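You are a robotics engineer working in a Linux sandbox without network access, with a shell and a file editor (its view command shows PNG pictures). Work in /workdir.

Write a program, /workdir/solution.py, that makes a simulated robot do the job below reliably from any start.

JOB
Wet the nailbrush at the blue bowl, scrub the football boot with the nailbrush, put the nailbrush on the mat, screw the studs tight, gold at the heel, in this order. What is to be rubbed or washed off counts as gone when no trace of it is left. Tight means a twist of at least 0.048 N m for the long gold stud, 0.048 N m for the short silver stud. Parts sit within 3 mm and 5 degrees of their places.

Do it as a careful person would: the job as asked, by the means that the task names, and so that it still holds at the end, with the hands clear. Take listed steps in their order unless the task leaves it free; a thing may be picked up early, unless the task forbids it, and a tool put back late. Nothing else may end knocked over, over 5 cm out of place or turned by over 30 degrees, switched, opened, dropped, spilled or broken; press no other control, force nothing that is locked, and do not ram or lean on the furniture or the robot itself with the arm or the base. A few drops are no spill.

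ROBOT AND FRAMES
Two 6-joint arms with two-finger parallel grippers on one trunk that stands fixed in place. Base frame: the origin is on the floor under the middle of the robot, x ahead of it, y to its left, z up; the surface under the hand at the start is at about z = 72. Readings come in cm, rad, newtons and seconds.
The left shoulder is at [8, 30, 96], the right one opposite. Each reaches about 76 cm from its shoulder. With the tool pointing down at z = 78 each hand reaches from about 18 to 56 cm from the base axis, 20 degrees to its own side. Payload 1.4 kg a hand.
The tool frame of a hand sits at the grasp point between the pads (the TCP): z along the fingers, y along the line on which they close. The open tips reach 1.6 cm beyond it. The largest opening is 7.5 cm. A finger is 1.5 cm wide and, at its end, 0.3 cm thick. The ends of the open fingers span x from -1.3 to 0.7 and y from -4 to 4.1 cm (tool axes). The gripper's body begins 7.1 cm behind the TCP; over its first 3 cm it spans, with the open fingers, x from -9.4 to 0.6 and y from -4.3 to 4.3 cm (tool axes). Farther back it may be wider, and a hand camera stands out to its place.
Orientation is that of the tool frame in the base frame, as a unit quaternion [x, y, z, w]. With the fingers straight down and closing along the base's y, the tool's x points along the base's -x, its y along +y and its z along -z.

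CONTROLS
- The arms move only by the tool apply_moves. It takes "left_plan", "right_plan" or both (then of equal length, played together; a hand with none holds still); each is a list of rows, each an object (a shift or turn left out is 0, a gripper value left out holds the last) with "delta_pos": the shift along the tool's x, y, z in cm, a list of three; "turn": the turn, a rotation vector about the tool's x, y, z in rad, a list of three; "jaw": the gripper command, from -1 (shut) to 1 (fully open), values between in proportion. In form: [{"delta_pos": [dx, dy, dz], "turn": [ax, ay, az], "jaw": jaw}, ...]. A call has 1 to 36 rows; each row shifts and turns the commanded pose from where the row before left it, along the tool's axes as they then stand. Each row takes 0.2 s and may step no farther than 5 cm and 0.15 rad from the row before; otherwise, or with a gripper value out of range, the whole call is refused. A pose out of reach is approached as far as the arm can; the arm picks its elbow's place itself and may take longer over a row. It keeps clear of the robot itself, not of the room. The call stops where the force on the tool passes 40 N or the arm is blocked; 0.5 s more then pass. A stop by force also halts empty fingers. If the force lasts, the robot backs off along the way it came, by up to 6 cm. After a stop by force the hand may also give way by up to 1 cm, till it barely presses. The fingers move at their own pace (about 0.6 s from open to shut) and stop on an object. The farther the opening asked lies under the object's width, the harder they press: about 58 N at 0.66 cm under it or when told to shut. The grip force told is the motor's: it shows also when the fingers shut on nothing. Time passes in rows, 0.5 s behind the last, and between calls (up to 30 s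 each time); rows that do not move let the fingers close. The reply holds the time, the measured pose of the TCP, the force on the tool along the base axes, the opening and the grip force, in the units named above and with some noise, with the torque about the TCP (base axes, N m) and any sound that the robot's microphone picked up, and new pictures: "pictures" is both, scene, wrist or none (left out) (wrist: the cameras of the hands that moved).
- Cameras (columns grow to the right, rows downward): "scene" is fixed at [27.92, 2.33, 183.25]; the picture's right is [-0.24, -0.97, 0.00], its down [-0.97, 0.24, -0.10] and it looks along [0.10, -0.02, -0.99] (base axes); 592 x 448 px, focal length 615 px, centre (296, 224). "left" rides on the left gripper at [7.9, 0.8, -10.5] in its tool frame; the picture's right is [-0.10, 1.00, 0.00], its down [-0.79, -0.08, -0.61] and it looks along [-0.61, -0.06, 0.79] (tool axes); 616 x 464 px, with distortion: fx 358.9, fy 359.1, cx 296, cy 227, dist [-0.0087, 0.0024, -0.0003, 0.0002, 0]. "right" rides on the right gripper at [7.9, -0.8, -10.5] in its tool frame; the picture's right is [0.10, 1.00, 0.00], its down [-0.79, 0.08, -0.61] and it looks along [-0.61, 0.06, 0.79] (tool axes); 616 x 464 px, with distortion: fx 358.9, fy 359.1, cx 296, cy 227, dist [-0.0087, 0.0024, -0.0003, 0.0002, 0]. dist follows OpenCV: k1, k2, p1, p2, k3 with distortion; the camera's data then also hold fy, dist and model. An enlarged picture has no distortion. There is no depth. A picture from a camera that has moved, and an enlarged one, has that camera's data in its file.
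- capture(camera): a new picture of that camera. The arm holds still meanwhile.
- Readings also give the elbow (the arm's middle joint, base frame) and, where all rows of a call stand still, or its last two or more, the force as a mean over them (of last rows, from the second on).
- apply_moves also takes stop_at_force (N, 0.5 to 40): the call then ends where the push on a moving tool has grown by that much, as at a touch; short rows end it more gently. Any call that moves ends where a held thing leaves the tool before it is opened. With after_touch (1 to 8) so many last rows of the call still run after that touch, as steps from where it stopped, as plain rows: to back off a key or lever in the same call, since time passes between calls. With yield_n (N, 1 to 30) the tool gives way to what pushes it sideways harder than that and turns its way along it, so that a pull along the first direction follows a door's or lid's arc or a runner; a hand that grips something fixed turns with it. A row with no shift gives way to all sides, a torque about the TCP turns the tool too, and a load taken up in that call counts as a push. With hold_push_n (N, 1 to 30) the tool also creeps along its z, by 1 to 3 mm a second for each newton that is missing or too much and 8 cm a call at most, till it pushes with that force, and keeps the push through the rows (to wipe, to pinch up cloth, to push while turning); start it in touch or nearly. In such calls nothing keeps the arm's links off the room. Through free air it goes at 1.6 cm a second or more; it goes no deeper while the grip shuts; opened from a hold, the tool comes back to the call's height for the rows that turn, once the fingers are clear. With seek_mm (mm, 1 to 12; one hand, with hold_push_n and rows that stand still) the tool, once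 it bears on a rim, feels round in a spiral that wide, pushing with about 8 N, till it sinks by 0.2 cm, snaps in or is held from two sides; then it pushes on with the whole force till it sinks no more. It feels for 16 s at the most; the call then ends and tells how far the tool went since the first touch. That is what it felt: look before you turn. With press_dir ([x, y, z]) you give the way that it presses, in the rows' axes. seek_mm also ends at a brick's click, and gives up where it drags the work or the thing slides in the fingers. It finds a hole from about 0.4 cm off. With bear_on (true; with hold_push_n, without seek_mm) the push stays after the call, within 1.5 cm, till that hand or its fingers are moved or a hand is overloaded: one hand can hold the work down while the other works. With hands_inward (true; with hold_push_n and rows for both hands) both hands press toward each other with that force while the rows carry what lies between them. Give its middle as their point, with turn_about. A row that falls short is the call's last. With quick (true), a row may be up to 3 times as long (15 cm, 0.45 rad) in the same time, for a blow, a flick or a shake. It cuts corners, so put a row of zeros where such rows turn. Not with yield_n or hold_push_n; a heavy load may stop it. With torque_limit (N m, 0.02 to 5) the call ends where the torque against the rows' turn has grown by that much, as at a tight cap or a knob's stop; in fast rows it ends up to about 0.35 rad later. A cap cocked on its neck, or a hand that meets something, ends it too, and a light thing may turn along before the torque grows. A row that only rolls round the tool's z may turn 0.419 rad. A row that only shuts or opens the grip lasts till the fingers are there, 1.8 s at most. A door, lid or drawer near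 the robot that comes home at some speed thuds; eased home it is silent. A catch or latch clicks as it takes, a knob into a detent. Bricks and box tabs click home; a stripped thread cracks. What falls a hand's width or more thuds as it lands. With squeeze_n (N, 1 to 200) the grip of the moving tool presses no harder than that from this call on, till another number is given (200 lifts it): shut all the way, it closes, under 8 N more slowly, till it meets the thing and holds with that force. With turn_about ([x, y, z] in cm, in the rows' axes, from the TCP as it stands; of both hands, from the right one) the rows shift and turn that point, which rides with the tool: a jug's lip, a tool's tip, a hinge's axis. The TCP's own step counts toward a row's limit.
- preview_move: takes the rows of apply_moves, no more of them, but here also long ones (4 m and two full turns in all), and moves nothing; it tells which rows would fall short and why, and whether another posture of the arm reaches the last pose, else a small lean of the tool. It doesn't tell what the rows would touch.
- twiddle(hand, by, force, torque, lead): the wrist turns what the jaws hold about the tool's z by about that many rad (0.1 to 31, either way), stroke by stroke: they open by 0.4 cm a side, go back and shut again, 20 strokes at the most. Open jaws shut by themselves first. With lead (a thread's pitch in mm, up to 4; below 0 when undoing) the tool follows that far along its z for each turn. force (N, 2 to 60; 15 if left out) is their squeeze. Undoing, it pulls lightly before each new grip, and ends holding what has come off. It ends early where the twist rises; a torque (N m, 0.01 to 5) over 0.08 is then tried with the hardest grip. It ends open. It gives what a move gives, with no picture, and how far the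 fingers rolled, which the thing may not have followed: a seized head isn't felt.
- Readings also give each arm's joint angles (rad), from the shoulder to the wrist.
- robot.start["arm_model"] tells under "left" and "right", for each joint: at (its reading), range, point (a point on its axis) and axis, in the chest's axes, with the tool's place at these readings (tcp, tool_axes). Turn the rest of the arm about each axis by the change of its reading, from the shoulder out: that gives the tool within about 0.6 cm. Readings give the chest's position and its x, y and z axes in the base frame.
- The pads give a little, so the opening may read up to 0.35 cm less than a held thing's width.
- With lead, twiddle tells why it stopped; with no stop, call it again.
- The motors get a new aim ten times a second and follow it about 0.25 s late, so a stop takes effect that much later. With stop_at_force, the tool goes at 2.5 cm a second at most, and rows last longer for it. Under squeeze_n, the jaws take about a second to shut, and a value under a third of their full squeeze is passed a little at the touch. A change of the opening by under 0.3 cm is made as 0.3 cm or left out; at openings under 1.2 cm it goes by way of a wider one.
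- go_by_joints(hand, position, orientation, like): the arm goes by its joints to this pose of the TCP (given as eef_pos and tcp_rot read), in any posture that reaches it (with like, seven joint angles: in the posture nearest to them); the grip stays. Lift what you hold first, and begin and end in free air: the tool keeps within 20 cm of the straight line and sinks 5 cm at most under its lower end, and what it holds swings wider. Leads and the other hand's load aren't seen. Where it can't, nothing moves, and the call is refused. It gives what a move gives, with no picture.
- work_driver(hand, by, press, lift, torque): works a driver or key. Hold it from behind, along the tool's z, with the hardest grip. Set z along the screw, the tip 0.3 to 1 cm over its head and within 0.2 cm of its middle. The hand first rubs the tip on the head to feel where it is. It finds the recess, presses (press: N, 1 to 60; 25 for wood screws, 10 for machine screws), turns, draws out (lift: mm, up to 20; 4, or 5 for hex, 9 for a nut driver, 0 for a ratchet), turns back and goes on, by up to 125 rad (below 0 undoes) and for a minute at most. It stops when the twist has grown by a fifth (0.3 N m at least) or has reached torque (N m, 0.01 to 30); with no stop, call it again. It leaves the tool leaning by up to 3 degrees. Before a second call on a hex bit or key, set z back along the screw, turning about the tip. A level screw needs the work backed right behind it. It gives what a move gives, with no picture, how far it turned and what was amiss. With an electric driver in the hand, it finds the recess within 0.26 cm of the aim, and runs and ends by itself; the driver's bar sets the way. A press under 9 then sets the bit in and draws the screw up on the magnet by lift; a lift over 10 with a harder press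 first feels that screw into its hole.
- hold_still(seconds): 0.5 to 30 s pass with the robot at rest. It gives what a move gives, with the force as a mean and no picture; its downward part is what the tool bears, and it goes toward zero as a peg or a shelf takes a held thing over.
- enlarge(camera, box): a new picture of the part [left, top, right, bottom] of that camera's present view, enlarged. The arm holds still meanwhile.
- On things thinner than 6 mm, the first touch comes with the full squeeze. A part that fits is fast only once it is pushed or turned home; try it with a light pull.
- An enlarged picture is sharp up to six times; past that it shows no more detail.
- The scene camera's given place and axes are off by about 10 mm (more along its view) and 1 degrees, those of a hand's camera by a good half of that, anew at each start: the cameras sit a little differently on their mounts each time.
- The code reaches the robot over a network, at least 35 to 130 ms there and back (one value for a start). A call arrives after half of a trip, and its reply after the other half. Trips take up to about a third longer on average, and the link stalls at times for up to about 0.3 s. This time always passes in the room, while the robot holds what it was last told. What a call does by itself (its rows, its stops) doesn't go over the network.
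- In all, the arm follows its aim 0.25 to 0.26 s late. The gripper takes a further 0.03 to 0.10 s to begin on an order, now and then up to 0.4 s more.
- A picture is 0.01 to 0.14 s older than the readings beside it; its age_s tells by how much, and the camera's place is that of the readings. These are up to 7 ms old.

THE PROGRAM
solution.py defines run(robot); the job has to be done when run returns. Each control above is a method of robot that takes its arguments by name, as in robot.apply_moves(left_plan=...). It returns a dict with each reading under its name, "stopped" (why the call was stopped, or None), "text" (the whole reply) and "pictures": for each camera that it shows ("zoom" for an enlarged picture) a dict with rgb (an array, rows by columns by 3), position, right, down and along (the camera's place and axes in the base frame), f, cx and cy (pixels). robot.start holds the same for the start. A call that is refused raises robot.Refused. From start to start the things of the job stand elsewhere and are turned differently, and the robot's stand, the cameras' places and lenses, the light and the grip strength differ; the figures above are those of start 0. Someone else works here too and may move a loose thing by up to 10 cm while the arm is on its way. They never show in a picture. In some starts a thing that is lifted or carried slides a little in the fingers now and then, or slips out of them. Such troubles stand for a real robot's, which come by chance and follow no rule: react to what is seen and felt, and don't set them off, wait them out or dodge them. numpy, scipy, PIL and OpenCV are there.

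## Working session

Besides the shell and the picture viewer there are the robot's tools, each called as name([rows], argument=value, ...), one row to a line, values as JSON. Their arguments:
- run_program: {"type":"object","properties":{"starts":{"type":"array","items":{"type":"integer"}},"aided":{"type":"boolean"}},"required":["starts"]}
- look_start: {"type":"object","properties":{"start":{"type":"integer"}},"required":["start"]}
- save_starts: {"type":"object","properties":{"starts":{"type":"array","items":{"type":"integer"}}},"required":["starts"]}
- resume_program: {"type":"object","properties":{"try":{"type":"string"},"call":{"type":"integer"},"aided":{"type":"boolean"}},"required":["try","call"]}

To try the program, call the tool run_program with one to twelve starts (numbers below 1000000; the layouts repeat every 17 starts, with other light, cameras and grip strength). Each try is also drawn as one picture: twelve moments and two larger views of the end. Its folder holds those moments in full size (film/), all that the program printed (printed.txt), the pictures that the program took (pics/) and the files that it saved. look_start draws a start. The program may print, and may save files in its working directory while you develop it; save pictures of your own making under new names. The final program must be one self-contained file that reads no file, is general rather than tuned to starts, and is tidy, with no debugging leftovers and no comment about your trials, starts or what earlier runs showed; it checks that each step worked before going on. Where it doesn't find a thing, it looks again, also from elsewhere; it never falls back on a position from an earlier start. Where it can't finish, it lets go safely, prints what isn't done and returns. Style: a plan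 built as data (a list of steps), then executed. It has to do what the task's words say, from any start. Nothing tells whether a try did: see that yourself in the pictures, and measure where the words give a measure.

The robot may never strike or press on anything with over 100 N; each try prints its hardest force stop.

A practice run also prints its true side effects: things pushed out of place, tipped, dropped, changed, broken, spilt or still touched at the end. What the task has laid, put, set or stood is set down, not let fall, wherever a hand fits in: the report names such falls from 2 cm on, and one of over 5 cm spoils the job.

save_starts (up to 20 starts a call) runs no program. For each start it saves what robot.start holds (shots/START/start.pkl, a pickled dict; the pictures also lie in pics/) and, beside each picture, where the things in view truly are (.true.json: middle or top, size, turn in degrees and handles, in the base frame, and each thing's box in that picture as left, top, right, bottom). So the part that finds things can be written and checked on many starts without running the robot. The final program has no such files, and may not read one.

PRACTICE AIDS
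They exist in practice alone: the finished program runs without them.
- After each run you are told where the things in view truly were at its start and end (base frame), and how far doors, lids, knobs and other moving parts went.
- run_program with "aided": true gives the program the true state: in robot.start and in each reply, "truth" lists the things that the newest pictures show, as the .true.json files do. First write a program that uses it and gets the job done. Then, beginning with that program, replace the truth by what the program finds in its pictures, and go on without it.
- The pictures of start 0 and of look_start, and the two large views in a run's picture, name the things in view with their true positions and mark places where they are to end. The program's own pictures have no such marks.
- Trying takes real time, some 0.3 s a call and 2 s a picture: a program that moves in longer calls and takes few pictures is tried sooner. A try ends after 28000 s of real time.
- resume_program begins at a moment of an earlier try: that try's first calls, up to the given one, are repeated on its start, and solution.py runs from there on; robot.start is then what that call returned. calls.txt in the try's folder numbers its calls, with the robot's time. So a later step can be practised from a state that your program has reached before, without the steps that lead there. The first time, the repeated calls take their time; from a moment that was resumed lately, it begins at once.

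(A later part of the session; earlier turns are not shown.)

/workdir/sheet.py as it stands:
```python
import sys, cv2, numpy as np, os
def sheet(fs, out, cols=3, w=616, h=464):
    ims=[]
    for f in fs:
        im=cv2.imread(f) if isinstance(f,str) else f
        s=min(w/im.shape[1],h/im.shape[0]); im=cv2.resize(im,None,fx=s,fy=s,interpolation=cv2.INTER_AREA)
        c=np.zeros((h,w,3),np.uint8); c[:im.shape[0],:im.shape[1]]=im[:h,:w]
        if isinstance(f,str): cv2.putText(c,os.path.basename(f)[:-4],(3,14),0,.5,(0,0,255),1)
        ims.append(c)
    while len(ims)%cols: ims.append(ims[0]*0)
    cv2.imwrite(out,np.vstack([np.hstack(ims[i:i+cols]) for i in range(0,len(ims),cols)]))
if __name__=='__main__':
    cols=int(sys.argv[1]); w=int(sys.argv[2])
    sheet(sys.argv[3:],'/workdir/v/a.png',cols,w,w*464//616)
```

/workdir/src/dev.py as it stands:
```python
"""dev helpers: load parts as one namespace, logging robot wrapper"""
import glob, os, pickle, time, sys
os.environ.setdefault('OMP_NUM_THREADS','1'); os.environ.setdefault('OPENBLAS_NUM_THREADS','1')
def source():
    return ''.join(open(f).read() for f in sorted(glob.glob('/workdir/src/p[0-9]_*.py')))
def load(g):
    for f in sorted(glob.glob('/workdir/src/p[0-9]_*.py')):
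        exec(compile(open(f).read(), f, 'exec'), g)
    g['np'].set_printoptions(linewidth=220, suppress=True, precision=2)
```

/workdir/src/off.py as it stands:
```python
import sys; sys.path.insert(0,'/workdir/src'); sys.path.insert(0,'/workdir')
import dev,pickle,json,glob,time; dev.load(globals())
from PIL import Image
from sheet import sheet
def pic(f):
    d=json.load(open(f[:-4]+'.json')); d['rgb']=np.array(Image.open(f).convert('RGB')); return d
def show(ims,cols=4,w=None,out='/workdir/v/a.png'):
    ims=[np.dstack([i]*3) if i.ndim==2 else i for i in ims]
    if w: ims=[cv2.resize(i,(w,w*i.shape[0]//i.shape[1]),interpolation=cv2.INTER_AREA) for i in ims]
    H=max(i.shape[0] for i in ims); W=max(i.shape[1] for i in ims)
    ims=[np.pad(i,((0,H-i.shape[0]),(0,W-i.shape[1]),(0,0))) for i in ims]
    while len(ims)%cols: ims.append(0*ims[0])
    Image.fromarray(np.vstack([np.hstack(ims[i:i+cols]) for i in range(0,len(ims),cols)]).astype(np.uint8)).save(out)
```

run_program(starts=[1,18,35,52], aided=true)

```text
start 1: the program ran to its end; ended at 216 s after 58 calls; force stops 0; side effects: football boot is still touched; picture: runs/009_start1/film.png
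truly, at the start (base frame, cm): nailbrush middle [31.9, -20.1, 74.1], turned 90.0 degrees; blue bowl middle [54.4, -24.8, 74.5], turned -122.0 degrees; football boot middle [50.0, 14.0, 82.0], turned -90.0 degrees; mat top [36.5, -20.0, 72.3], turned -90.0 degrees; long gold stud middle [32.5, 24.6, 74.1], turned -175.0 degrees; long gold stud middle [32.5, 12.6, 74.1], turned -98.0 degrees; short silver stud middle [42.7, 31.4, 73.9], turned 116.0 degrees; short silver stud middle [40.4, 21.9, 73.9], turned 146.0 degrees; short silver stud middle [32.6, 3.8, 73.9], turned 123.0 degrees; short silver stud middle [43.1, -1.1, 73.9], turned 108.0 degrees; iron shoe last middle [50.0, 14.0, 79.0], turned -90.0 degrees; small green work board middle [45.0, 14.0, 72.9], turned -90.0 degrees
truly, at the end (base frame, cm): nailbrush middle [31.9, -20.1, 74.1], turned 90.0 degrees; blue bowl middle [54.4, -24.8, 74.5], turned -122.0 degrees; football boot middle [50.0, 14.0, 82.0], turned -90.0 degrees; mat top [36.5, -20.0, 72.3], turned -90.0 degrees; long gold stud middle [52.2, 24.0, 87.3], turned 113.0 degrees; short silver stud middle [42.7, 31.4, 73.9], turned 116.0 degrees; short silver stud middle [32.6, 3.8, 73.9], turned 123.0 degrees; short silver stud middle [43.1, -1.1, 73.9], turned 108.0 degrees; iron shoe last middle [50.0, 14.0, 79.0], turned -90.0 degrees; small green work board middle [45.0, 14.0, 72.9], turned -90.0 degrees; leaflet middle [80.9, 3.5, 85.3], turned -90.0 degrees; leaflet middle [80.9, 48.5, 85.3], turned -90.0 degrees
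 0.03] yaw -38.8 open 1.78 grip 16.4 F [ 1.88 -1.59 -0.6 ] M [0.0, -0.04, 0.02]  
   truth [0.3 0.4 0.3] -98.0 18
lift t32 at [-0.01 -0.09  3.91] yaw -38.1 open 1.78 grip 16.7 F [-0.7 -0.1 -2.6] M [0.0, -0.05, -0.04]  
   truth [0.3 0.2 4.2] -97.0 18
over t43 at [-0.36  0.05 -0.01] yaw 20.2 open 1.78 grip 17.1 F [5.8 0.5 1. ] M [-0.01, 0.03, -0.05]  
   truth [-0.23  0.03  1.3 ] -39.0 19
down t45 at [0.09 0.15 0.08] yaw 20.1 open 1.78 grip 16.5 F [-3.94  0.97 -1.44] M [0.0, 0.06, 0.01]  
down t46 at [ 0.09  0.05 -0.15] yaw 20.0 open 1.78 grip 16.4 F [0.45 0.74 3.01] M [0.05, -0.01, 0.0]  
down t47 at [ 0.07  0.06 -0.17] yaw 20.2 open 1.78 grip 15.7 F [3.66 0.93 6.21] M [0.03, 0.0, -0.02]  
down t48 at [ 0.07  0.05 -0.15] yaw 19.9 open 1.78 grip 16.6 F [6.55 0.53 8.88] M [0.04, 0.0, 0.05]  
   truth [0.17 0.13 1.1 ] -39.0 19
tw t79 at [ 0.65 -0.18 -0.61] yaw -125.3 open 1.66 grip 12.6 F [ 5.4 -1.7  1.6] M [-0.01, 0.05, 0.07] the arm has no room for the strokes 
['clock: 79.3', 'fingers rolled: 2.147', 'strokes: 5', 'stopped: the arm has no room for the strokes']
   truth [ 0.97 -0.07  1.1 ] 170.0 31
tw t104 at [ 1.11 -0.23 -0.6 ] yaw -124.1 open 1.80 grip 12.4 F [ 5.4 -2.2  1.3] M [-0.06, 0.08, 0.04] the arm has no room for the strokes 
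['clock: 103.8', 'fingers rolled: 0.052', 'strokes: 3', 'stopped: the arm has no room for the strokes']
   truth [ 1.17 -0.37  1.1 ] 179.0 35
tw t138 at [ 1.07 -1.04 -0.55] yaw -126.9 open 1.78 grip 9.5 F [ 3.5 -1.  -0.4] M [-0.01, 0.03, 0.03] the arm has no room for the strokes 
['clock: 138.5', 'fingers rolled: 0.052', 'strokes: 3', 'stopped: the arm has no room for the strokes']
   truth [ 1.47 -0.57  1.1 ] 177.0 34
tw t166 at [ 1.74 -1.25 -0.55] yaw -125.2 open 1.63 grip 10.6 F [ 3.5 -1.9  0.9] M [0.02, 0.07, 0.08] the arm has no room for the strokes 
['clock: 166.3', 'fingers rolled: 0.052', 'strokes: 3', 'stopped: the arm has no room for the strokes']
   truth [ 2.47 -0.67  1.1 ] 171.0 30
tw t213 at [ 2.37 -1.69 -0.46] yaw -123.1 open 0.00 grip 16.2 F [ 1.49 -0.44  0.77] M [0.03, 0.03, -0.02] the grip shut on nothing 
['clock: 212.6', 'fingers rolled: 0.035', 'strokes: 2', 'stopped: the grip shut on nothing']
   truth [4.27 0.43 0.9 ] 113.0 109
tw t215 at [ 2.37 -1.69 -0.47] yaw -123.1 open 0.00 grip 15.9 F [ 0.96 -0.26  0.67] M [0.01, 0.03, 0.0] the jaws are shut, and hold nothing 
['clock: 214.8', 'fingers rolled: 0.0', 'strokes: 0', 'stopped: the jaws are shut, and hold nothing']
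   truth [4.27 0.43 0.9 ] 113.0 109

start 18: the program ran to its end; ended at 161 s after 124 calls; force stops 0; side effects: none; picture: runs/009_start18/film.png
truly, at the start (base frame, cm): nailbrush middle [31.9, -20.1, 74.1], turned 90.0 degrees; blue bowl middle [54.4, -24.8, 74.5], turned -122.0 degrees; football boot middle [50.0, 14.0, 82.0], turned -90.0 degrees; mat top [36.5, -20.0, 72.3], turned -90.0 degrees; long gold stud middle [32.5, 24.6, 74.1], turned -175.0 degrees; long gold stud middle [32.5, 12.6, 74.1], turned -98.0 degrees; short silver stud middle [42.7, 31.4, 73.9], turned 116.0 degrees; short silver stud middle [40.4, 21.9, 73.9], turned 146.0 degrees; short silver stud middle [32.6, 3.8, 73.9], turned 123.0 degrees; short silver stud middle [43.1, -1.1, 73.9], turned 108.0 degrees; iron shoe last middle [50.0, 14.0, 79.0], turned -90.0 degrees; small green work board middle [45.0, 14.0, 72.9], turned -90.0 degrees; leaflet middle [80.9, 48.5, 85.3], turned -90.0 degrees
truly, at the end (base frame, cm): nailbrush middle [31.9, -20.1, 74.1], turned 90.0 degrees; blue bowl middle [54.4, -24.8, 74.5], turned -122.0 degrees; football boot middle [50.0, 14.0, 82.0], turned -90.0 degrees; mat top [36.5, -20.0, 72.3], turned -90.0 degrees; long gold stud middle [32.5, 24.6, 74.1], turned -175.0 degrees; long gold stud middle [32.5, 12.6, 74.1], turned -98.0 degrees; short silver stud middle [42.7, 31.4, 73.9], turned 116.0 degrees; short silver stud middle [47.7, 11.2, 87.3], turned -63.0 degrees; short silver stud middle [43.1, -1.1, 73.9], turned 108.0 degrees; iron shoe last middle [50.0, 14.0, 79.0], turned -90.0 degrees; small green work board middle [45.0, 14.0, 72.9], turned -90.0 degrees; leaflet middle [80.9, 3.5, 85.3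], turned -90.0 degrees
0 31
stroke t50 at [ 0.33 -0.07 -0.34] yaw -55.4 open 1.83 grip 16.8 F [-4.5  0.   0. ] M [-0.03, -0.05, 0.07]  
   truth [0.54 0.08 0.9 ] 123.0 35
 back t55 at [-0.02 -0.   -0.14] yaw 3.9 open 3.01 grip 0.1 F [-2.5  2.2 -1.1] M [0.06, -0.04, -0.01]  
stroke t60 at [ 0.1  -0.11 -0.2 ] yaw -55.9 open 1.77 grip 16.9 F [-5.1  0.4 -0.4] M [0.0, -0.07, 0.09]  
   truth [ 0.34 -0.12  0.9 ] 68.0 37
 back t67 at [ 0.06 -0.07 -0.02] yaw 3.7 open 2.98 grip 0.1 F [ 0.   0.8 -0.2] M [-0.1, -0.01, 0.01]  
stroke t72 at [ 0.6  -0.01  0.02] yaw -55.2 open 1.61 grip 16.7 F [-4.4  0.4 -1.2] M [-0.03, -0.04, 0.03]  
   truth [ 0.64 -0.22  0.9 ] 11.0 35
 back t78 at [ 0.03 -0.04 -0.05] yaw 3.7 open 3.01 grip 0.0 F [-2.8  1.  -0.2] M [0.0, -0.05, 0.01]  
stroke t83 at [ 0.26 -0.01 -0.2 ] yaw -55.3 open 1.83 grip 16.2 F [-5.4 -0.6  0.7] M [0.0, -0.01, 0.08]  
   truth [ 0.64 -0.42  0.9 ] -50.0 35
 back t88 at [ 0.07 -0.02 -0.06] yaw 3.5 open 3.04 grip 0.0 F [-2.3  0.6  0. ] M [-0.01, -0.06, 0.03]  
stroke t93 at [ 0.37  0.03 -0.16] yaw -55.2 open 1.61 grip 15.5 F [-4.8  0.3 -0.7] M [-0.01, -0.05, 0.03]  
   truth [ 0.94 -0.22  0.9 ] -118.0 35
 back t100 at [ 0.08 -0.06 -0.1 ] yaw 3.1 open 3.01 grip 0.1 F [-3.1  2.1 -0.2] M [-0.02, -0.08, 0.07]  
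stroke t105 at [ 0.31 -0.03 -0.23] yaw -55.2 open 1.80 grip 16.6 F [-3.6 -0.1 -0.1] M [0.02, -0.02, 0.06]  
   truth [ 0.94 -0.52  0.9 ] -179.0 35
 back t110 at [ 0.05  0.01 -0.06] yaw 3.7 open 3.01 grip 0.1 F [-1.3  1.   0.5] M [-0.01, -0.06, 0.1]  
stroke t115 at [ 0.39  0.03 -0.19] yaw -55.2 open 1.74 grip 15.5 F [-4.9 -0.3  0.3] M [-0.01, -0.09, 0.03]  
   truth [ 0.94 -0.52  0.9 ] 114.0 35
 back t122 at [ 0.17 -0.02 -0.07] yaw 3.6 open 2.94 grip 0.1 F [-2.6  1.9 -0.3] M [-0.02, -0.06, 0.02]  
stroke t127 at [ 0.43 -0.03 -0.19] yaw -55.4 open 1.80 grip 15.8 F [-5.1  0.6 -0.5] M [0.02, -0.07, 0.06]  
   truth [ 0.84 -0.52  0.9 ] 52.0 35
 back t133 at [ 0.05 -0.01 -0.13] yaw 3.6 open 3.01 grip 0.1 F [-3.2  2.8  0.4] M [0.01, -0.08, 0.05]  
stroke t138 at [ 0.32 -0.   -0.26] yaw -55.1 open 1.83 grip 16.4 F [-6.2  0.1 -0.2] M [-0.01, -0.11, 0.13]  
   truth [ 0.64 -0.62  0.9 ] -8.0 35
 back t145 at [ 0.04  0.06 -0.09] yaw 3.8 open 3.04 grip 0.1 F [-4.5  2.7 -0.7] M [-0.07, -0.07, 0.0]  
stroke t150 at [ 0.61 -0.09 -0.07] yaw -55.3 open 1.61 grip 16.5 F [-5.   0.7 -1.2] M [-0.01, -0.08, 0.01]  
   truth [ 0.64 -0.52  0.9 ] -67.0 35
 back t156 at [ 0.26  0.06 -0.04] yaw 4.4 open 3.01 grip 0.1 F [-3.6  3.  -0.4] M [-0.03, -0.03, -0.05]

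start 35: the program ran to its end; ended at 162 s after 112 calls; force stops 0; side effects: none; picture: runs/009_start35/film.png
truly, at the start (base frame, cm): nailbrush middle [31.9, -20.1, 74.1], turned 90.0 degrees; blue bowl middle [54.4, -24.8, 74.5], turned -122.0 degrees; football boot middle [50.0, 14.0, 82.0], turned -90.0 degrees; mat top [36.5, -20.0, 72.3], turned -90.0 degrees; long gold stud middle [32.5, 24.6, 74.1], turned -175.0 degrees; long gold stud middle [32.5, 12.6, 74.1], turned -98.0 degrees; short silver stud middle [42.7, 31.4, 73.9], turned 116.0 degrees; short silver stud middle [40.4, 21.9, 73.9], turned 146.0 degrees; short silver stud middle [32.6, 3.8, 73.9], turned 123.0 degrees; short silver stud middle [43.1, -1.1, 73.9], turned 108.0 degrees; iron shoe last middle [50.0, 14.0, 79.0], turned -90.0 degrees; small green work board middle [45.0, 14.0, 72.9], turned -90.0 degrees; leaflet middle [80.9, 48.5, 85.3], turned -90.0 degrees
truly, at the end (base frame, cm): nailbrush middle [31.9, -20.1, 74.1], turned 90.0 degrees; blue bowl middle [54.4, -24.8, 74.5], turned -122.0 degrees; football boot middle [50.0, 14.0, 82.0], turned -90.0 degrees; mat top [36.5, -20.0, 72.3], turned -90.0 degrees; long gold stud middle [32.5, 24.6, 74.1], turned -175.0 degrees; long gold stud middle [48.0, 23.7, 87.5], turned 80.0 degrees; short silver stud middle [32.6, 3.8, 73.9], turned 123.0 degrees; short silver stud middle [43.1, -1.1, 73.9], turned 108.0 degrees; iron shoe last middle [50.0, 14.0, 79.0], turned -90.0 degrees; small green work board middle [45.0, 14.0, 72.9], turned -90.0 degrees; leaflet middle [80.9, 3.5, 85.3], turned -90.0 degrees; leaflet middle [80.9, 48.5, 85.3], turned -90.0 degrees
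  truth [-0.03  0.23  1.1 ] -39.0 20
stroke t53 at [ 0.04 -0.03 -0.19] yaw -39.3 open 1.81 grip 16.4 F [ 8.8 -1.1  2.8] M [0.02, 0.05, 0.05]  
   truth [0.37 0.33 1.1 ] -95.0 34
 back t57 at [-0.09 -0.01 -0.08] yaw 19.2 open 3.02 grip 0.1 F [ 8.  -0.9  0.7] M [-0.06, 0.08, -0.05]  
stroke t63 at [-0.04 -0.1  -0.1 ] yaw -39.8 open 1.64 grip 17.1 F [ 6.9 -1.3  2.1] M [0.03, 0.01, 0.02]  
   truth [0.67 0.03 1.1 ] -161.0 35
 back t68 at [-0.01 -0.03 -0.11] yaw 19.6 open 3.04 grip 0.1 F [4.4 0.1 0.7] M [0.0, 0.06, -0.02]  
stroke t74 at [-0.02 -0.03 -0.09] yaw -39.2 open 1.78 grip 16.7 F [ 6.4 -1.6  1.2] M [0.03, -0.01, 0.07]  
   truth [ 0.37 -0.27  1.1 ] 141.0 35
 back t79 at [ 0.08 -0.01 -0.14] yaw 19.9 open 2.98 grip 0.0 F [ 7.2 -0.8  0.3] M [0.02, 0.1, 0.0]  
stroke t84 at [-0.06 -0.01 -0.29] yaw -39.7 open 1.64 grip 16.5 F [ 6.7 -2.   0.8] M [0.08, -0.01, 0.03]  
   truth [0.07 0.13 1.2 ] 80.0 0
 back t89 at [ 0.07 -0.03 -0.02] yaw 19.8 open 3.04 grip 0.0 F [ 3.1 -0.6  1. ] M [-0.06, 0.02, -0.07]  
stroke t94 at [ 0.   -0.06  0.01] yaw -39.4 open 1.61 grip 17.0 F [ 7.4 -1.6  1.8] M [0.13, 0.09, 0.05]  
   truth [0.07 0.13 1.1 ] 20.0 0
 back t102 at [ 0.01 -0.01 -0.06] yaw 19.6 open 3.02 grip 0.0 F [-3.6 -0.2 -2.2] M [-0.03, -0.06, -0.04]  
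stroke t107 at [ 0.13 -0.15  0.16] yaw -39.4 open 1.61 grip 16.5 F [ 5.5 -0.7  2.2] M [0.03, -0.09, 0.08]  
   truth [0.07 0.13 1.1 ] -40.0 0
 back t112 at [ 0.05 -0.02 -0.09] yaw 19.8 open 3.02 grip 0.1 F [ 5.9 -0.8  0.6] M [-0.03, 0.08, -0.03]  
stroke t117 at [ 0.03 -0.08 -0.07] yaw -39.4 open 1.61 grip 16.9 F [ 6.6 -2.2  2.4] M [0.12, -0.11, 0.04]  
   truth [0.07 0.13 1.1 ] -100.0 0
 back t122 at [-0.05 -0.02 -0.13] yaw 19.9 open 3.02 grip 0.1 F [ 6.7 -0.8  1.3] M [-0.01, 0.05, -0.06]  
stroke t128 at [-0.14  0.04 -0.33] yaw -39.8 open 1.64 grip 17.0 F [ 4.7 -1.8 -0.4] M [0.14, -0.03, 0.06]  
   truth [0.07 0.13 1.1 ] -160.0 0
 back t135 at [-0.05 -0.02 -0.18] yaw 19.8 open 3.04 grip 0.0 F [-2.1  0.9 -1.5] M [-0.01, -0.01, 0.03]  
stroke t141 at [-0.06 -0.03 -0.13] yaw -39.5 open 1.61 grip 15.7 F [ 7.2 -1.9  0.4] M [0.17, -0.01, 0.05]  
   truth [0.07 0.13 1.1 ] 140.0 0
 back t146 at [ 0.03 -0.03 -0.03] yaw 19.3 open 3.02 grip 0.1 F [ 5.9 -0.9  1. ] M [-0.03, 0.06, 0.0]  
stroke t151 at [-0.01 -0.04 -0.02] yaw -39.5 open 1.61 grip 16.5 F [ 7.2 -2.3  1.4] M [0.11, 0.07, 0.07]  
   truth [0.07 0.13 1.1 ] 80.0 0
 back t157 at [ 0.04  0.02 -0.1 ] yaw 20.1 open 3.02 grip 0.0 F [-2.  -0.3 -2.1] M [-0.04, 0.02, -0.04]

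start 52: the program ran to its end; ended at 168 s after 122 calls; force stops 0; side effects: none; picture: runs/009_start52/film.png
truly, at the start (base frame, cm): nailbrush middle [31.9, -20.1, 74.1], turned 90.0 degrees; blue bowl middle [54.4, -24.8, 74.5], turned -122.0 degrees; football boot middle [50.0, 14.0, 82.0], turned -90.0 degrees; mat top [36.5, -20.0, 72.3], turned -90.0 degrees; long gold stud middle [32.5, 24.6, 74.1], turned -175.0 degrees; long gold stud middle [32.5, 12.6, 74.1], turned -98.0 degrees; short silver stud middle [42.7, 31.4, 73.9], turned 116.0 degrees; short silver stud middle [40.4, 21.9, 73.9], turned 146.0 degrees; short silver stud middle [32.6, 3.8, 73.9], turned 123.0 degrees; short silver stud middle [43.1, -1.1, 73.9], turned 108.0 degrees; iron shoe last middle [50.0, 14.0, 79.0], turned -90.0 degrees; small green work board middle [45.0, 14.0, 72.9], turned -90.0 degrees
truly, at the end (base frame, cm): nailbrush middle [31.9, -20.1, 74.1], turned 90.0 degrees; blue bowl middle [54.4, -24.8, 74.5], turned -122.0 degrees; football boot middle [50.0, 14.0, 82.0], turned -90.0 degrees; mat top [36.5, -20.0, 72.3], turned -90.0 degrees; long gold stud middle [32.5, 24.6, 74.1], turned -175.0 degrees; short silver stud middle [42.7, 31.4, 73.9], turned 116.0 degrees; short silver stud middle [47.6, 11.3, 87.3], turned -58.0 degrees; short silver stud middle [43.1, -1.1, 73.9], turned 108.0 degrees; iron shoe last middle [50.0, 14.0, 79.0], turned -90.0 degrees; small green work board middle [45.0, 14.0, 72.9], turned -90.0 degrees; leaflet middle [80.9, 3.5, 85.3], turned -90.0 degrees
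 ] -177.0 40
stroke t53 at [ 0.36  0.05 -0.22] yaw -55.2 open 1.88 grip 16.6 F [-6.7  0.7  0.3] M [0.03, -0.06, 0.07]  
   truth [ 0.34 -0.12  0.9 ] 123.0 35
 back t59 at [-0.02  0.04 -0.08] yaw 4.5 open 2.97 grip 0.0 F [ 0.3 -0.1  0.8] M [0.04, 0.02, -0.03]  
stroke t65 at [ 0.22 -0.09 -0.2 ] yaw -55.2 open 1.62 grip 16.4 F [-4.7  0.5 -0.9] M [0.02, -0.09, 0.07]  
   truth [ 0.04 -0.12  0.9 ] 64.0 34
 back t70 at [-0.07  0.01 -0.16] yaw 3.8 open 3.02 grip 0.1 F [-0.7  0.6  1.1] M [0.07, 0.02, 0.02]  
stroke t76 at [ 0.18 -0.07 -0.29] yaw -55.5 open 1.82 grip 16.5 F [-4.4 -0.2 -0.9] M [0.0, -0.07, 0.04]  
   truth [ 0.14 -0.02  0.9 ] -1.0 35
 back t82 at [ 0.02 -0.06 -0.04] yaw 4.0 open 3.02 grip 0.1 F [-2.2  2.9  0. ] M [-0.04, -0.05, -0.04]  
stroke t88 at [ 0.23 -0.09 -0.18] yaw -55.5 open 1.79 grip 16.1 F [-5.6 -0.6  0. ] M [-0.02, -0.04, 0.07]  
   truth [0.14 0.08 0.9 ] -56.0 35
 back t94 at [ 0.08 -0.04 -0.06] yaw 3.6 open 3.00 grip 0.1 F [-1.7  1.1 -0.6] M [0.01, -0.06, -0.02]  
stroke t100 at [ 0.37 -0.05 -0.16] yaw -55.3 open 1.62 grip 16.1 F [-4.7  0.1 -0.8] M [0.02, -0.1, 0.05]  
   truth [0.04 0.08 0.9 ] -121.0 35
 back t106 at [ 0.08 -0.04 -0.11] yaw 4.0 open 3.02 grip 0.0 F [-2.5  3.2 -0.2] M [-0.06, -0.09, -0.05]  
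stroke t111 at [ 0.5  -0.07 -0.15] yaw -55.2 open 1.79 grip 16.4 F [-4.9  0.1  0.1] M [0.03, -0.02, 0.07]  
   truth [0.44 0.18 0.9 ] 179.0 35
 back t117 at [ 0.    0.03 -0.15] yaw 4.0 open 3.00 grip 0.1 F [-3.7  2.4 -0.4] M [-0.05, -0.07, -0.02]  
stroke t122 at [ 0.26 -0.11 -0.23] yaw -55.3 open 1.82 grip 16.6 F [-5.5  0.2 -1. ] M [0.02, -0.05, 0.09]  
   truth [ 0.44 -0.12  0.9 ] 125.0 35
 back t129 at [ 0.09 -0.05 -0.05] yaw 4.2 open 3.02 grip 0.0 F [-2.6  2.7 -0.6] M [-0.06, -0.01, 0.0]  
stroke t134 at [ 0.3  -0.17 -0.26] yaw -55.5 open 1.76 grip 17.0 F [-4.9  0.7 -0.8] M [0.03, -0.02, 0.06]  
   truth [ 0.54 -0.32  0.9 ] 66.0 37
 back t139 at [ 0.05  0.06 -0.13] yaw 3.9 open 2.97 grip 0.1 F [-2.9  2.5 -1.3] M [-0.05, -0.05, -0.03]  
stroke t144 at [ 0.34 -0.2  -0.23] yaw -55.3 open 1.62 grip 16.5 F [-4.8  0.1 -0.9] M [-0.02, -0.04, 0.0]  
   truth [ 0.34 -0.62  0.9 ] 9.0 35
 back t151 at [ 0.13 -0.11 -0.04] yaw 3.8 open 3.02 grip 0.0 F [-2.8  2.1 -0.4] M [-0.1, -0.07, 0.05]  
stroke t156 at [ 0.54 -0.22 -0.14] yaw -55.3 open 1.85 grip 16.3 F [-5.   0.9 -0.1] M [0.04, -0.09, 0.06]  
   truth [ 0.64 -0.22  0.9 ] -54.0 35
 back t163 at [ 0.09 -0.05 -0.03] yaw 4.3 open 3.05 grip 0.1 F [-1.9  1.7  0.3] M [0.02, -0.11, -0.01]
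```

```bash
cd /workdir && for s in 18 52 35; do grep -h "calibrated\|^at stud\|^shut\|^over" -A1 runs/009_start$s/printed.txt | grep -v '^--' | cut -c1-170; done; python3 sheet.py 5 310 $(for s in 18 52 35 1; do ls runs/009_start$s/pics/*zoom.png | sed -n 2,6p; done) $(ls runs/009_start35/pics/*zoom.png | sed -n '7p;9p;10p;12p;16p')
```

```text
calibrated left True 0.65 off [ 0.22  0.56  0.48 -2.32  1.95  3.83] shift [-1.04 -0.22  0.62] cam [ 0.09  1.02 -0.1 ] [ 0.09 -0.5  -0.11] lash [0.17 0.09 0.03 0.03 0.07 0
   truth [0.  0.  0.1] 123.0 0
at stud t27 at [ 0.01 -0.06  0.06] yaw -56.7 open 3.60 grip 0.1 F [-1.2  0.9  0.7] M [-0.04, 0.01, -0.01]  
   truth [0.  0.  0.1] 123.0 0
shut t30 at [0.11 0.07 0.05] yaw -56.7 open 1.83 grip 17.3 F [-1.26  1.01  1.46] M [-0.04, 0.01, 0.0]  
   truth [0.5 0.5 0.1] 122.0 30
over t43 at [-0.03 -0.02  0.26] yaw 3.6 open 1.83 grip 16.4 F [-0.2  0.   0.6] M [0.03, 0.03, -0.07]  
   truth [0.04 0.08 1.4 ] -177.0 32
calibrated left True 0.67 off [ 0.11  0.26  0.46 -2.11  1.81  3.74] shift [-0.98 -0.3   0.42] cam [ 0.52 -0.12 -0.12] [-0.2  -0.46  0.63] lash [0.16 0.08 0.04 0.03 0.08 0
   truth [0.  0.  0.1] 123.0 0
at stud t28 at [0.08 0.08 0.  ] yaw -56.5 open 3.61 grip 0.0 F [-0.4  0.4  1.4] M [-0.08, 0.04, -0.01]  
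   truth [0.  0.  0.1] 123.0 0
shut t32 at [0.07 0.03 0.01] yaw -56.6 open 1.88 grip 16.8 F [-0.9   0.56  1.05] M [-0.03, 0.01, -0.04]  
   truth [0.5 0.3 0. ] 122.0 40
over t46 at [-0.01  0.22  0.13] yaw 4.2 open 1.88 grip 16.3 F [ 1.2 -1.1  0.3] M [0.03, 0.05, 0.07]  
   truth [0.24 0.18 1.3 ] -178.0 40
calibrated left True 0.67 off [ 0.35  0.43  0.26 -2.    1.92  3.91] shift [-0.95 -0.15  0.43] cam [ 0.49  0.06 -0.52] [ 0.08 -0.26 -0.42] lash [0.18 0.08 0.03 0.02 0.07 0
   truth [0.  0.  0.3] -98.0 0
at stud t28 at [-0.07  0.04 -0.09] yaw -38.3 open 3.60 grip 0.0 F [-2.7  1.2  1.6] M [0.02, -0.03, 0.04]  
   truth [0.  0.  0.3] -98.0 0
shut t31 at [ 0.04  0.14 -0.08] yaw -38.3 open 1.90 grip 16.7 F [-1.49  0.75  2.19] M [-0.03, -0.05, 0.03]  
   truth [0.4 0.6 0.2] -95.0 24
over t45 at [-0.02  0.03  0.27] yaw 20.2 open 1.81 grip 16.4 F [ 0.3 -0.5  0. ] M [-0.06, -0.01, -0.05]  
   truth [0.07 0.13 1.6 ] -38.0 21
```

View /workdir/v/a.png

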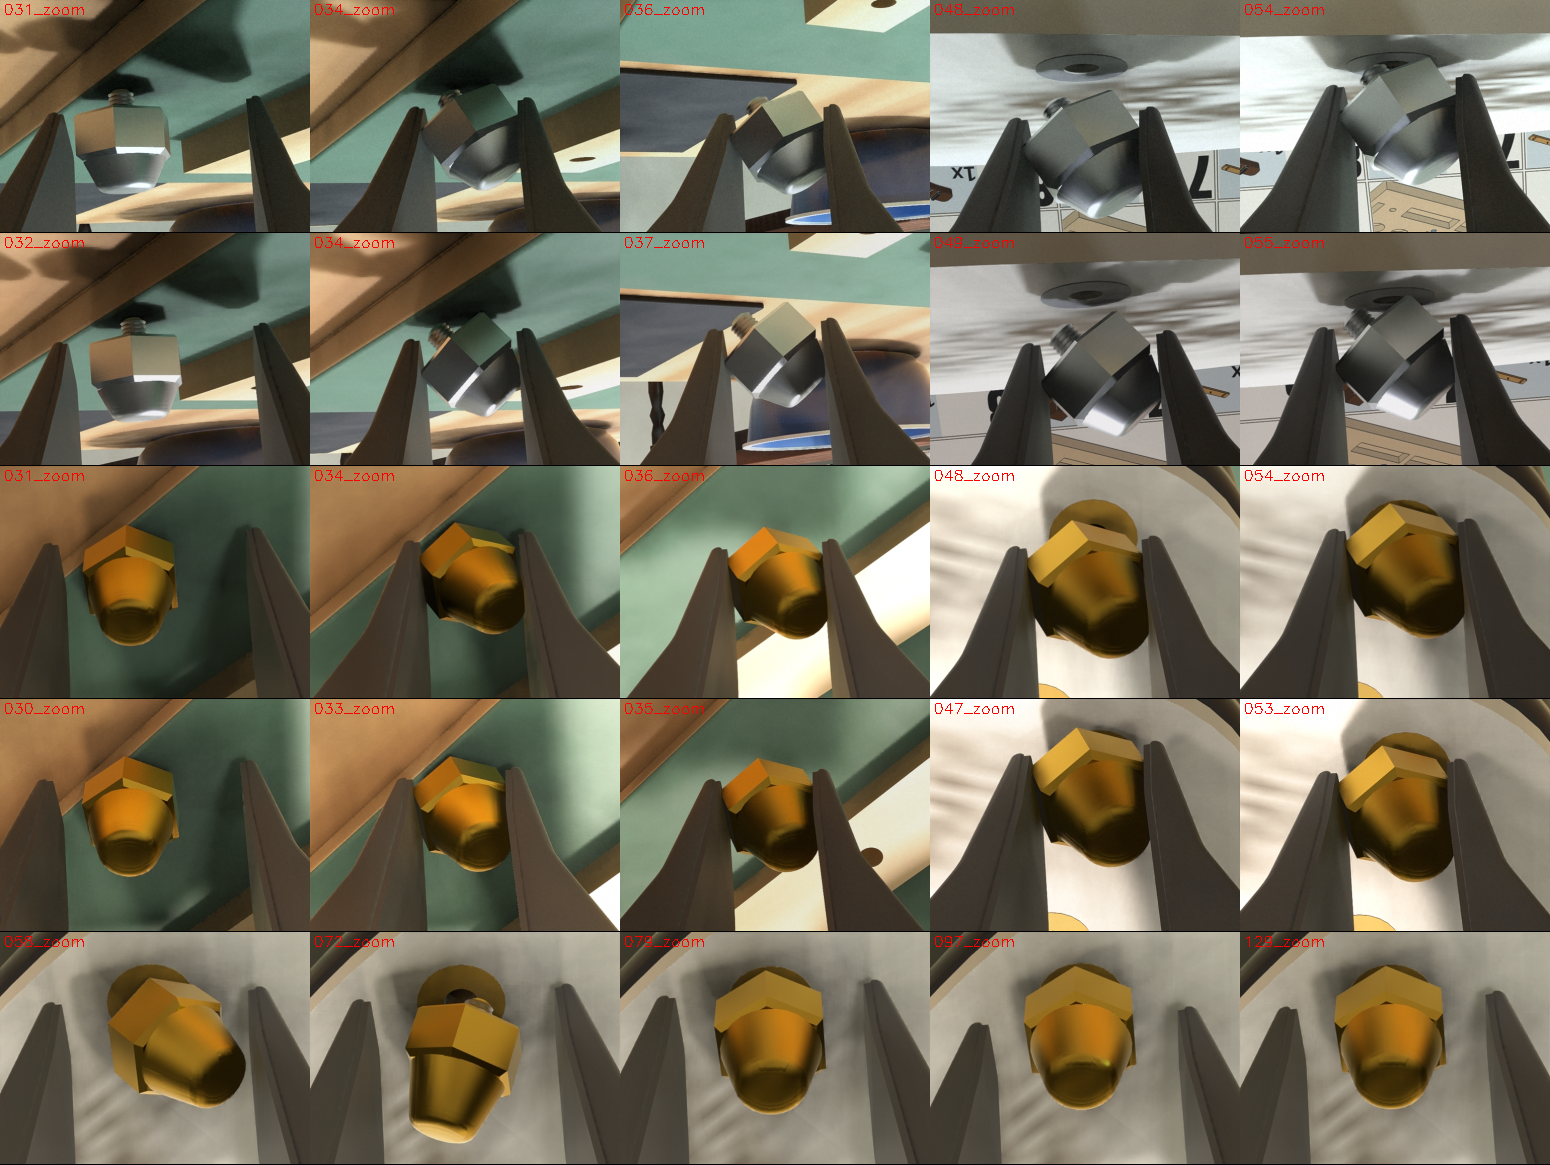

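```bash
cd /workdir && cat > /tmp/g7.py <<'E'
exec(open('/workdir/src/off.py').read())
fs=['runs/008_start18/pics/030_zoom.png','runs/009_start52/pics/049_zoom.png','runs/009_start35/pics/030_zoom.png','runs/009_start35/pics/072_zoom.png']
print(pic(fs[0]).keys(),pic(fs[0])['f'])
show([cv2.resize(pic(f)['rgb'][90:400,140:470],None,fx=2.2,fy=2.2,interpolation=cv2.INTER_CUBIC) for f in fs],2)
E
python3 /tmp/g7.py
```

```text
dict_keys(['position', 'right', 'down', 'along', 'f', 'cx', 'cy', 'age_s', 'rgb']) 1480.1Traceback (most recent call last):
  File "/tmp/g7.py", line 4, in <module>
    show([cv2.resize(pic(f)['rgb'][90:400,140:470],None,fx=2.2,fy=2.2,interpolation=cv2.INTER_CUBIC) for f in fs],2)
                     ~~~^^^
  File "<string>", line 6, in pic
FileNotFoundError: [Errno 2] No such file or directory: 'runs/009_start35/pics/030_zoom.json'
```

View /workdir/v/a.png

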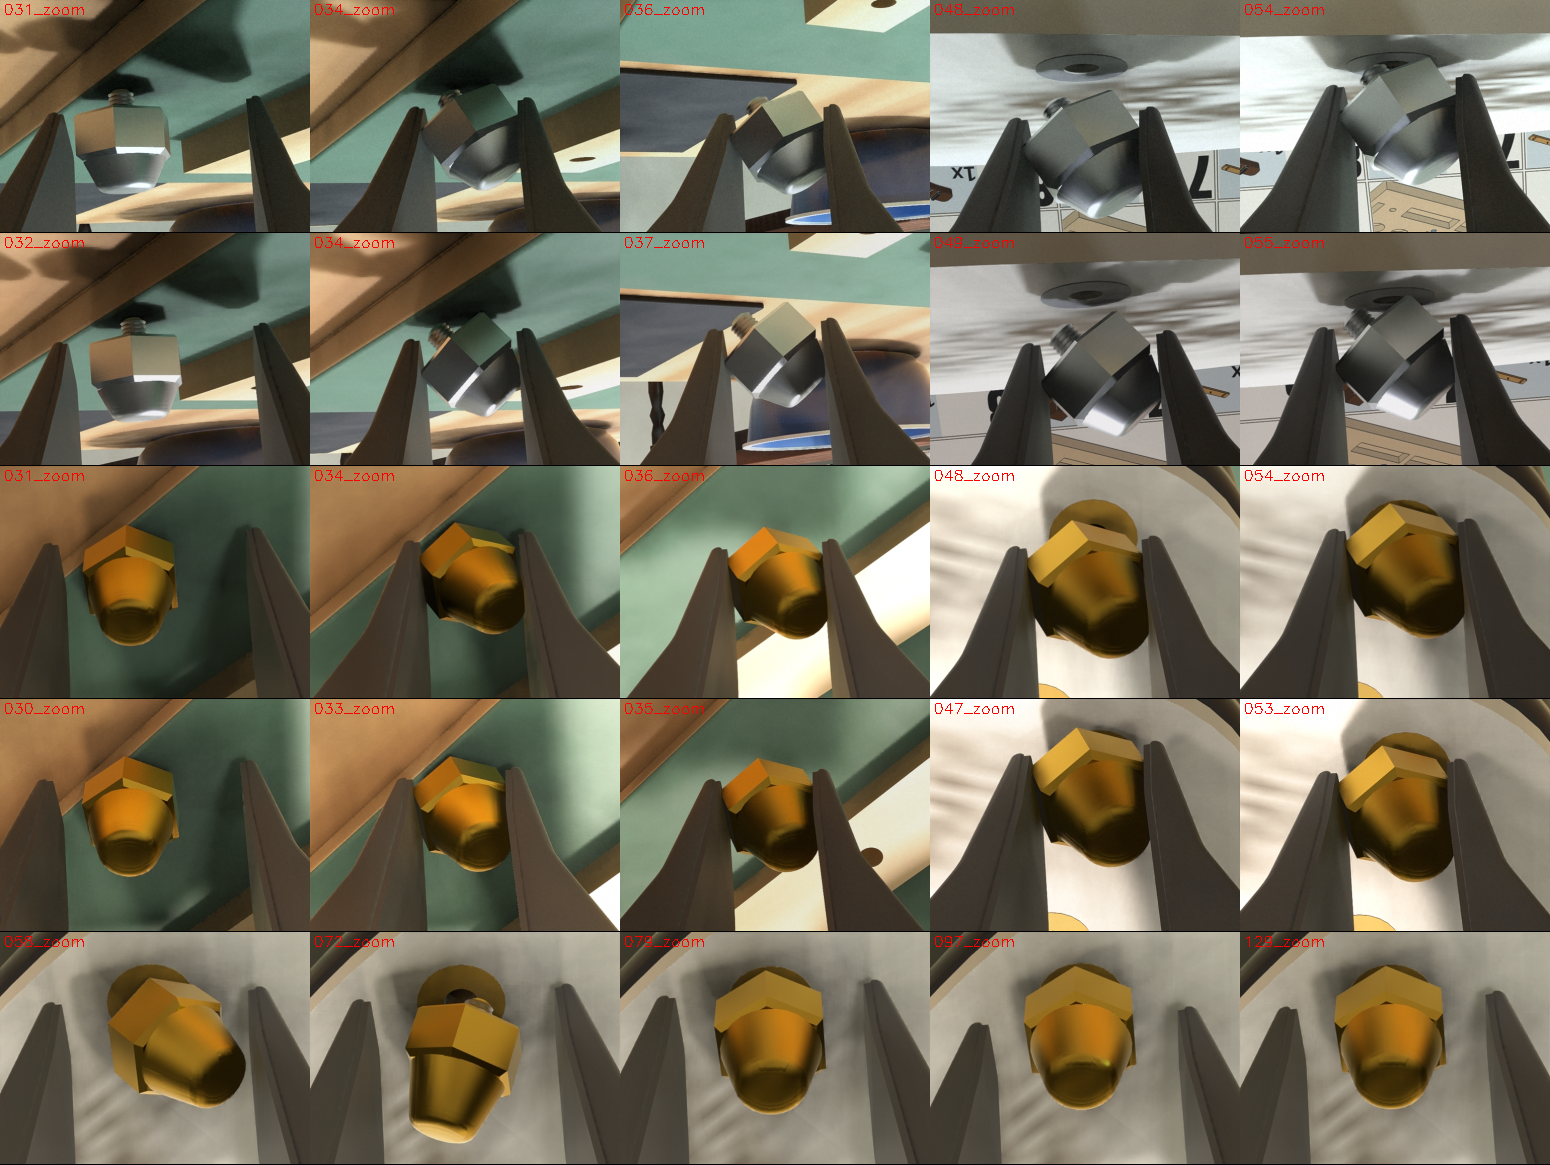

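```bash
cd /workdir && sed -i 's#009_start35/pics/030#009_start35/pics/031#; s/fx=2.2,fy=2.2/fx=1.7,fy=1.7/' /tmp/g7.py && python3 /tmp/g7.py
```

```text
dict_keys(['position', 'right', 'down', 'along', 'f', 'cx', 'cy', 'age_s', 'rgb']) 1480.1
```

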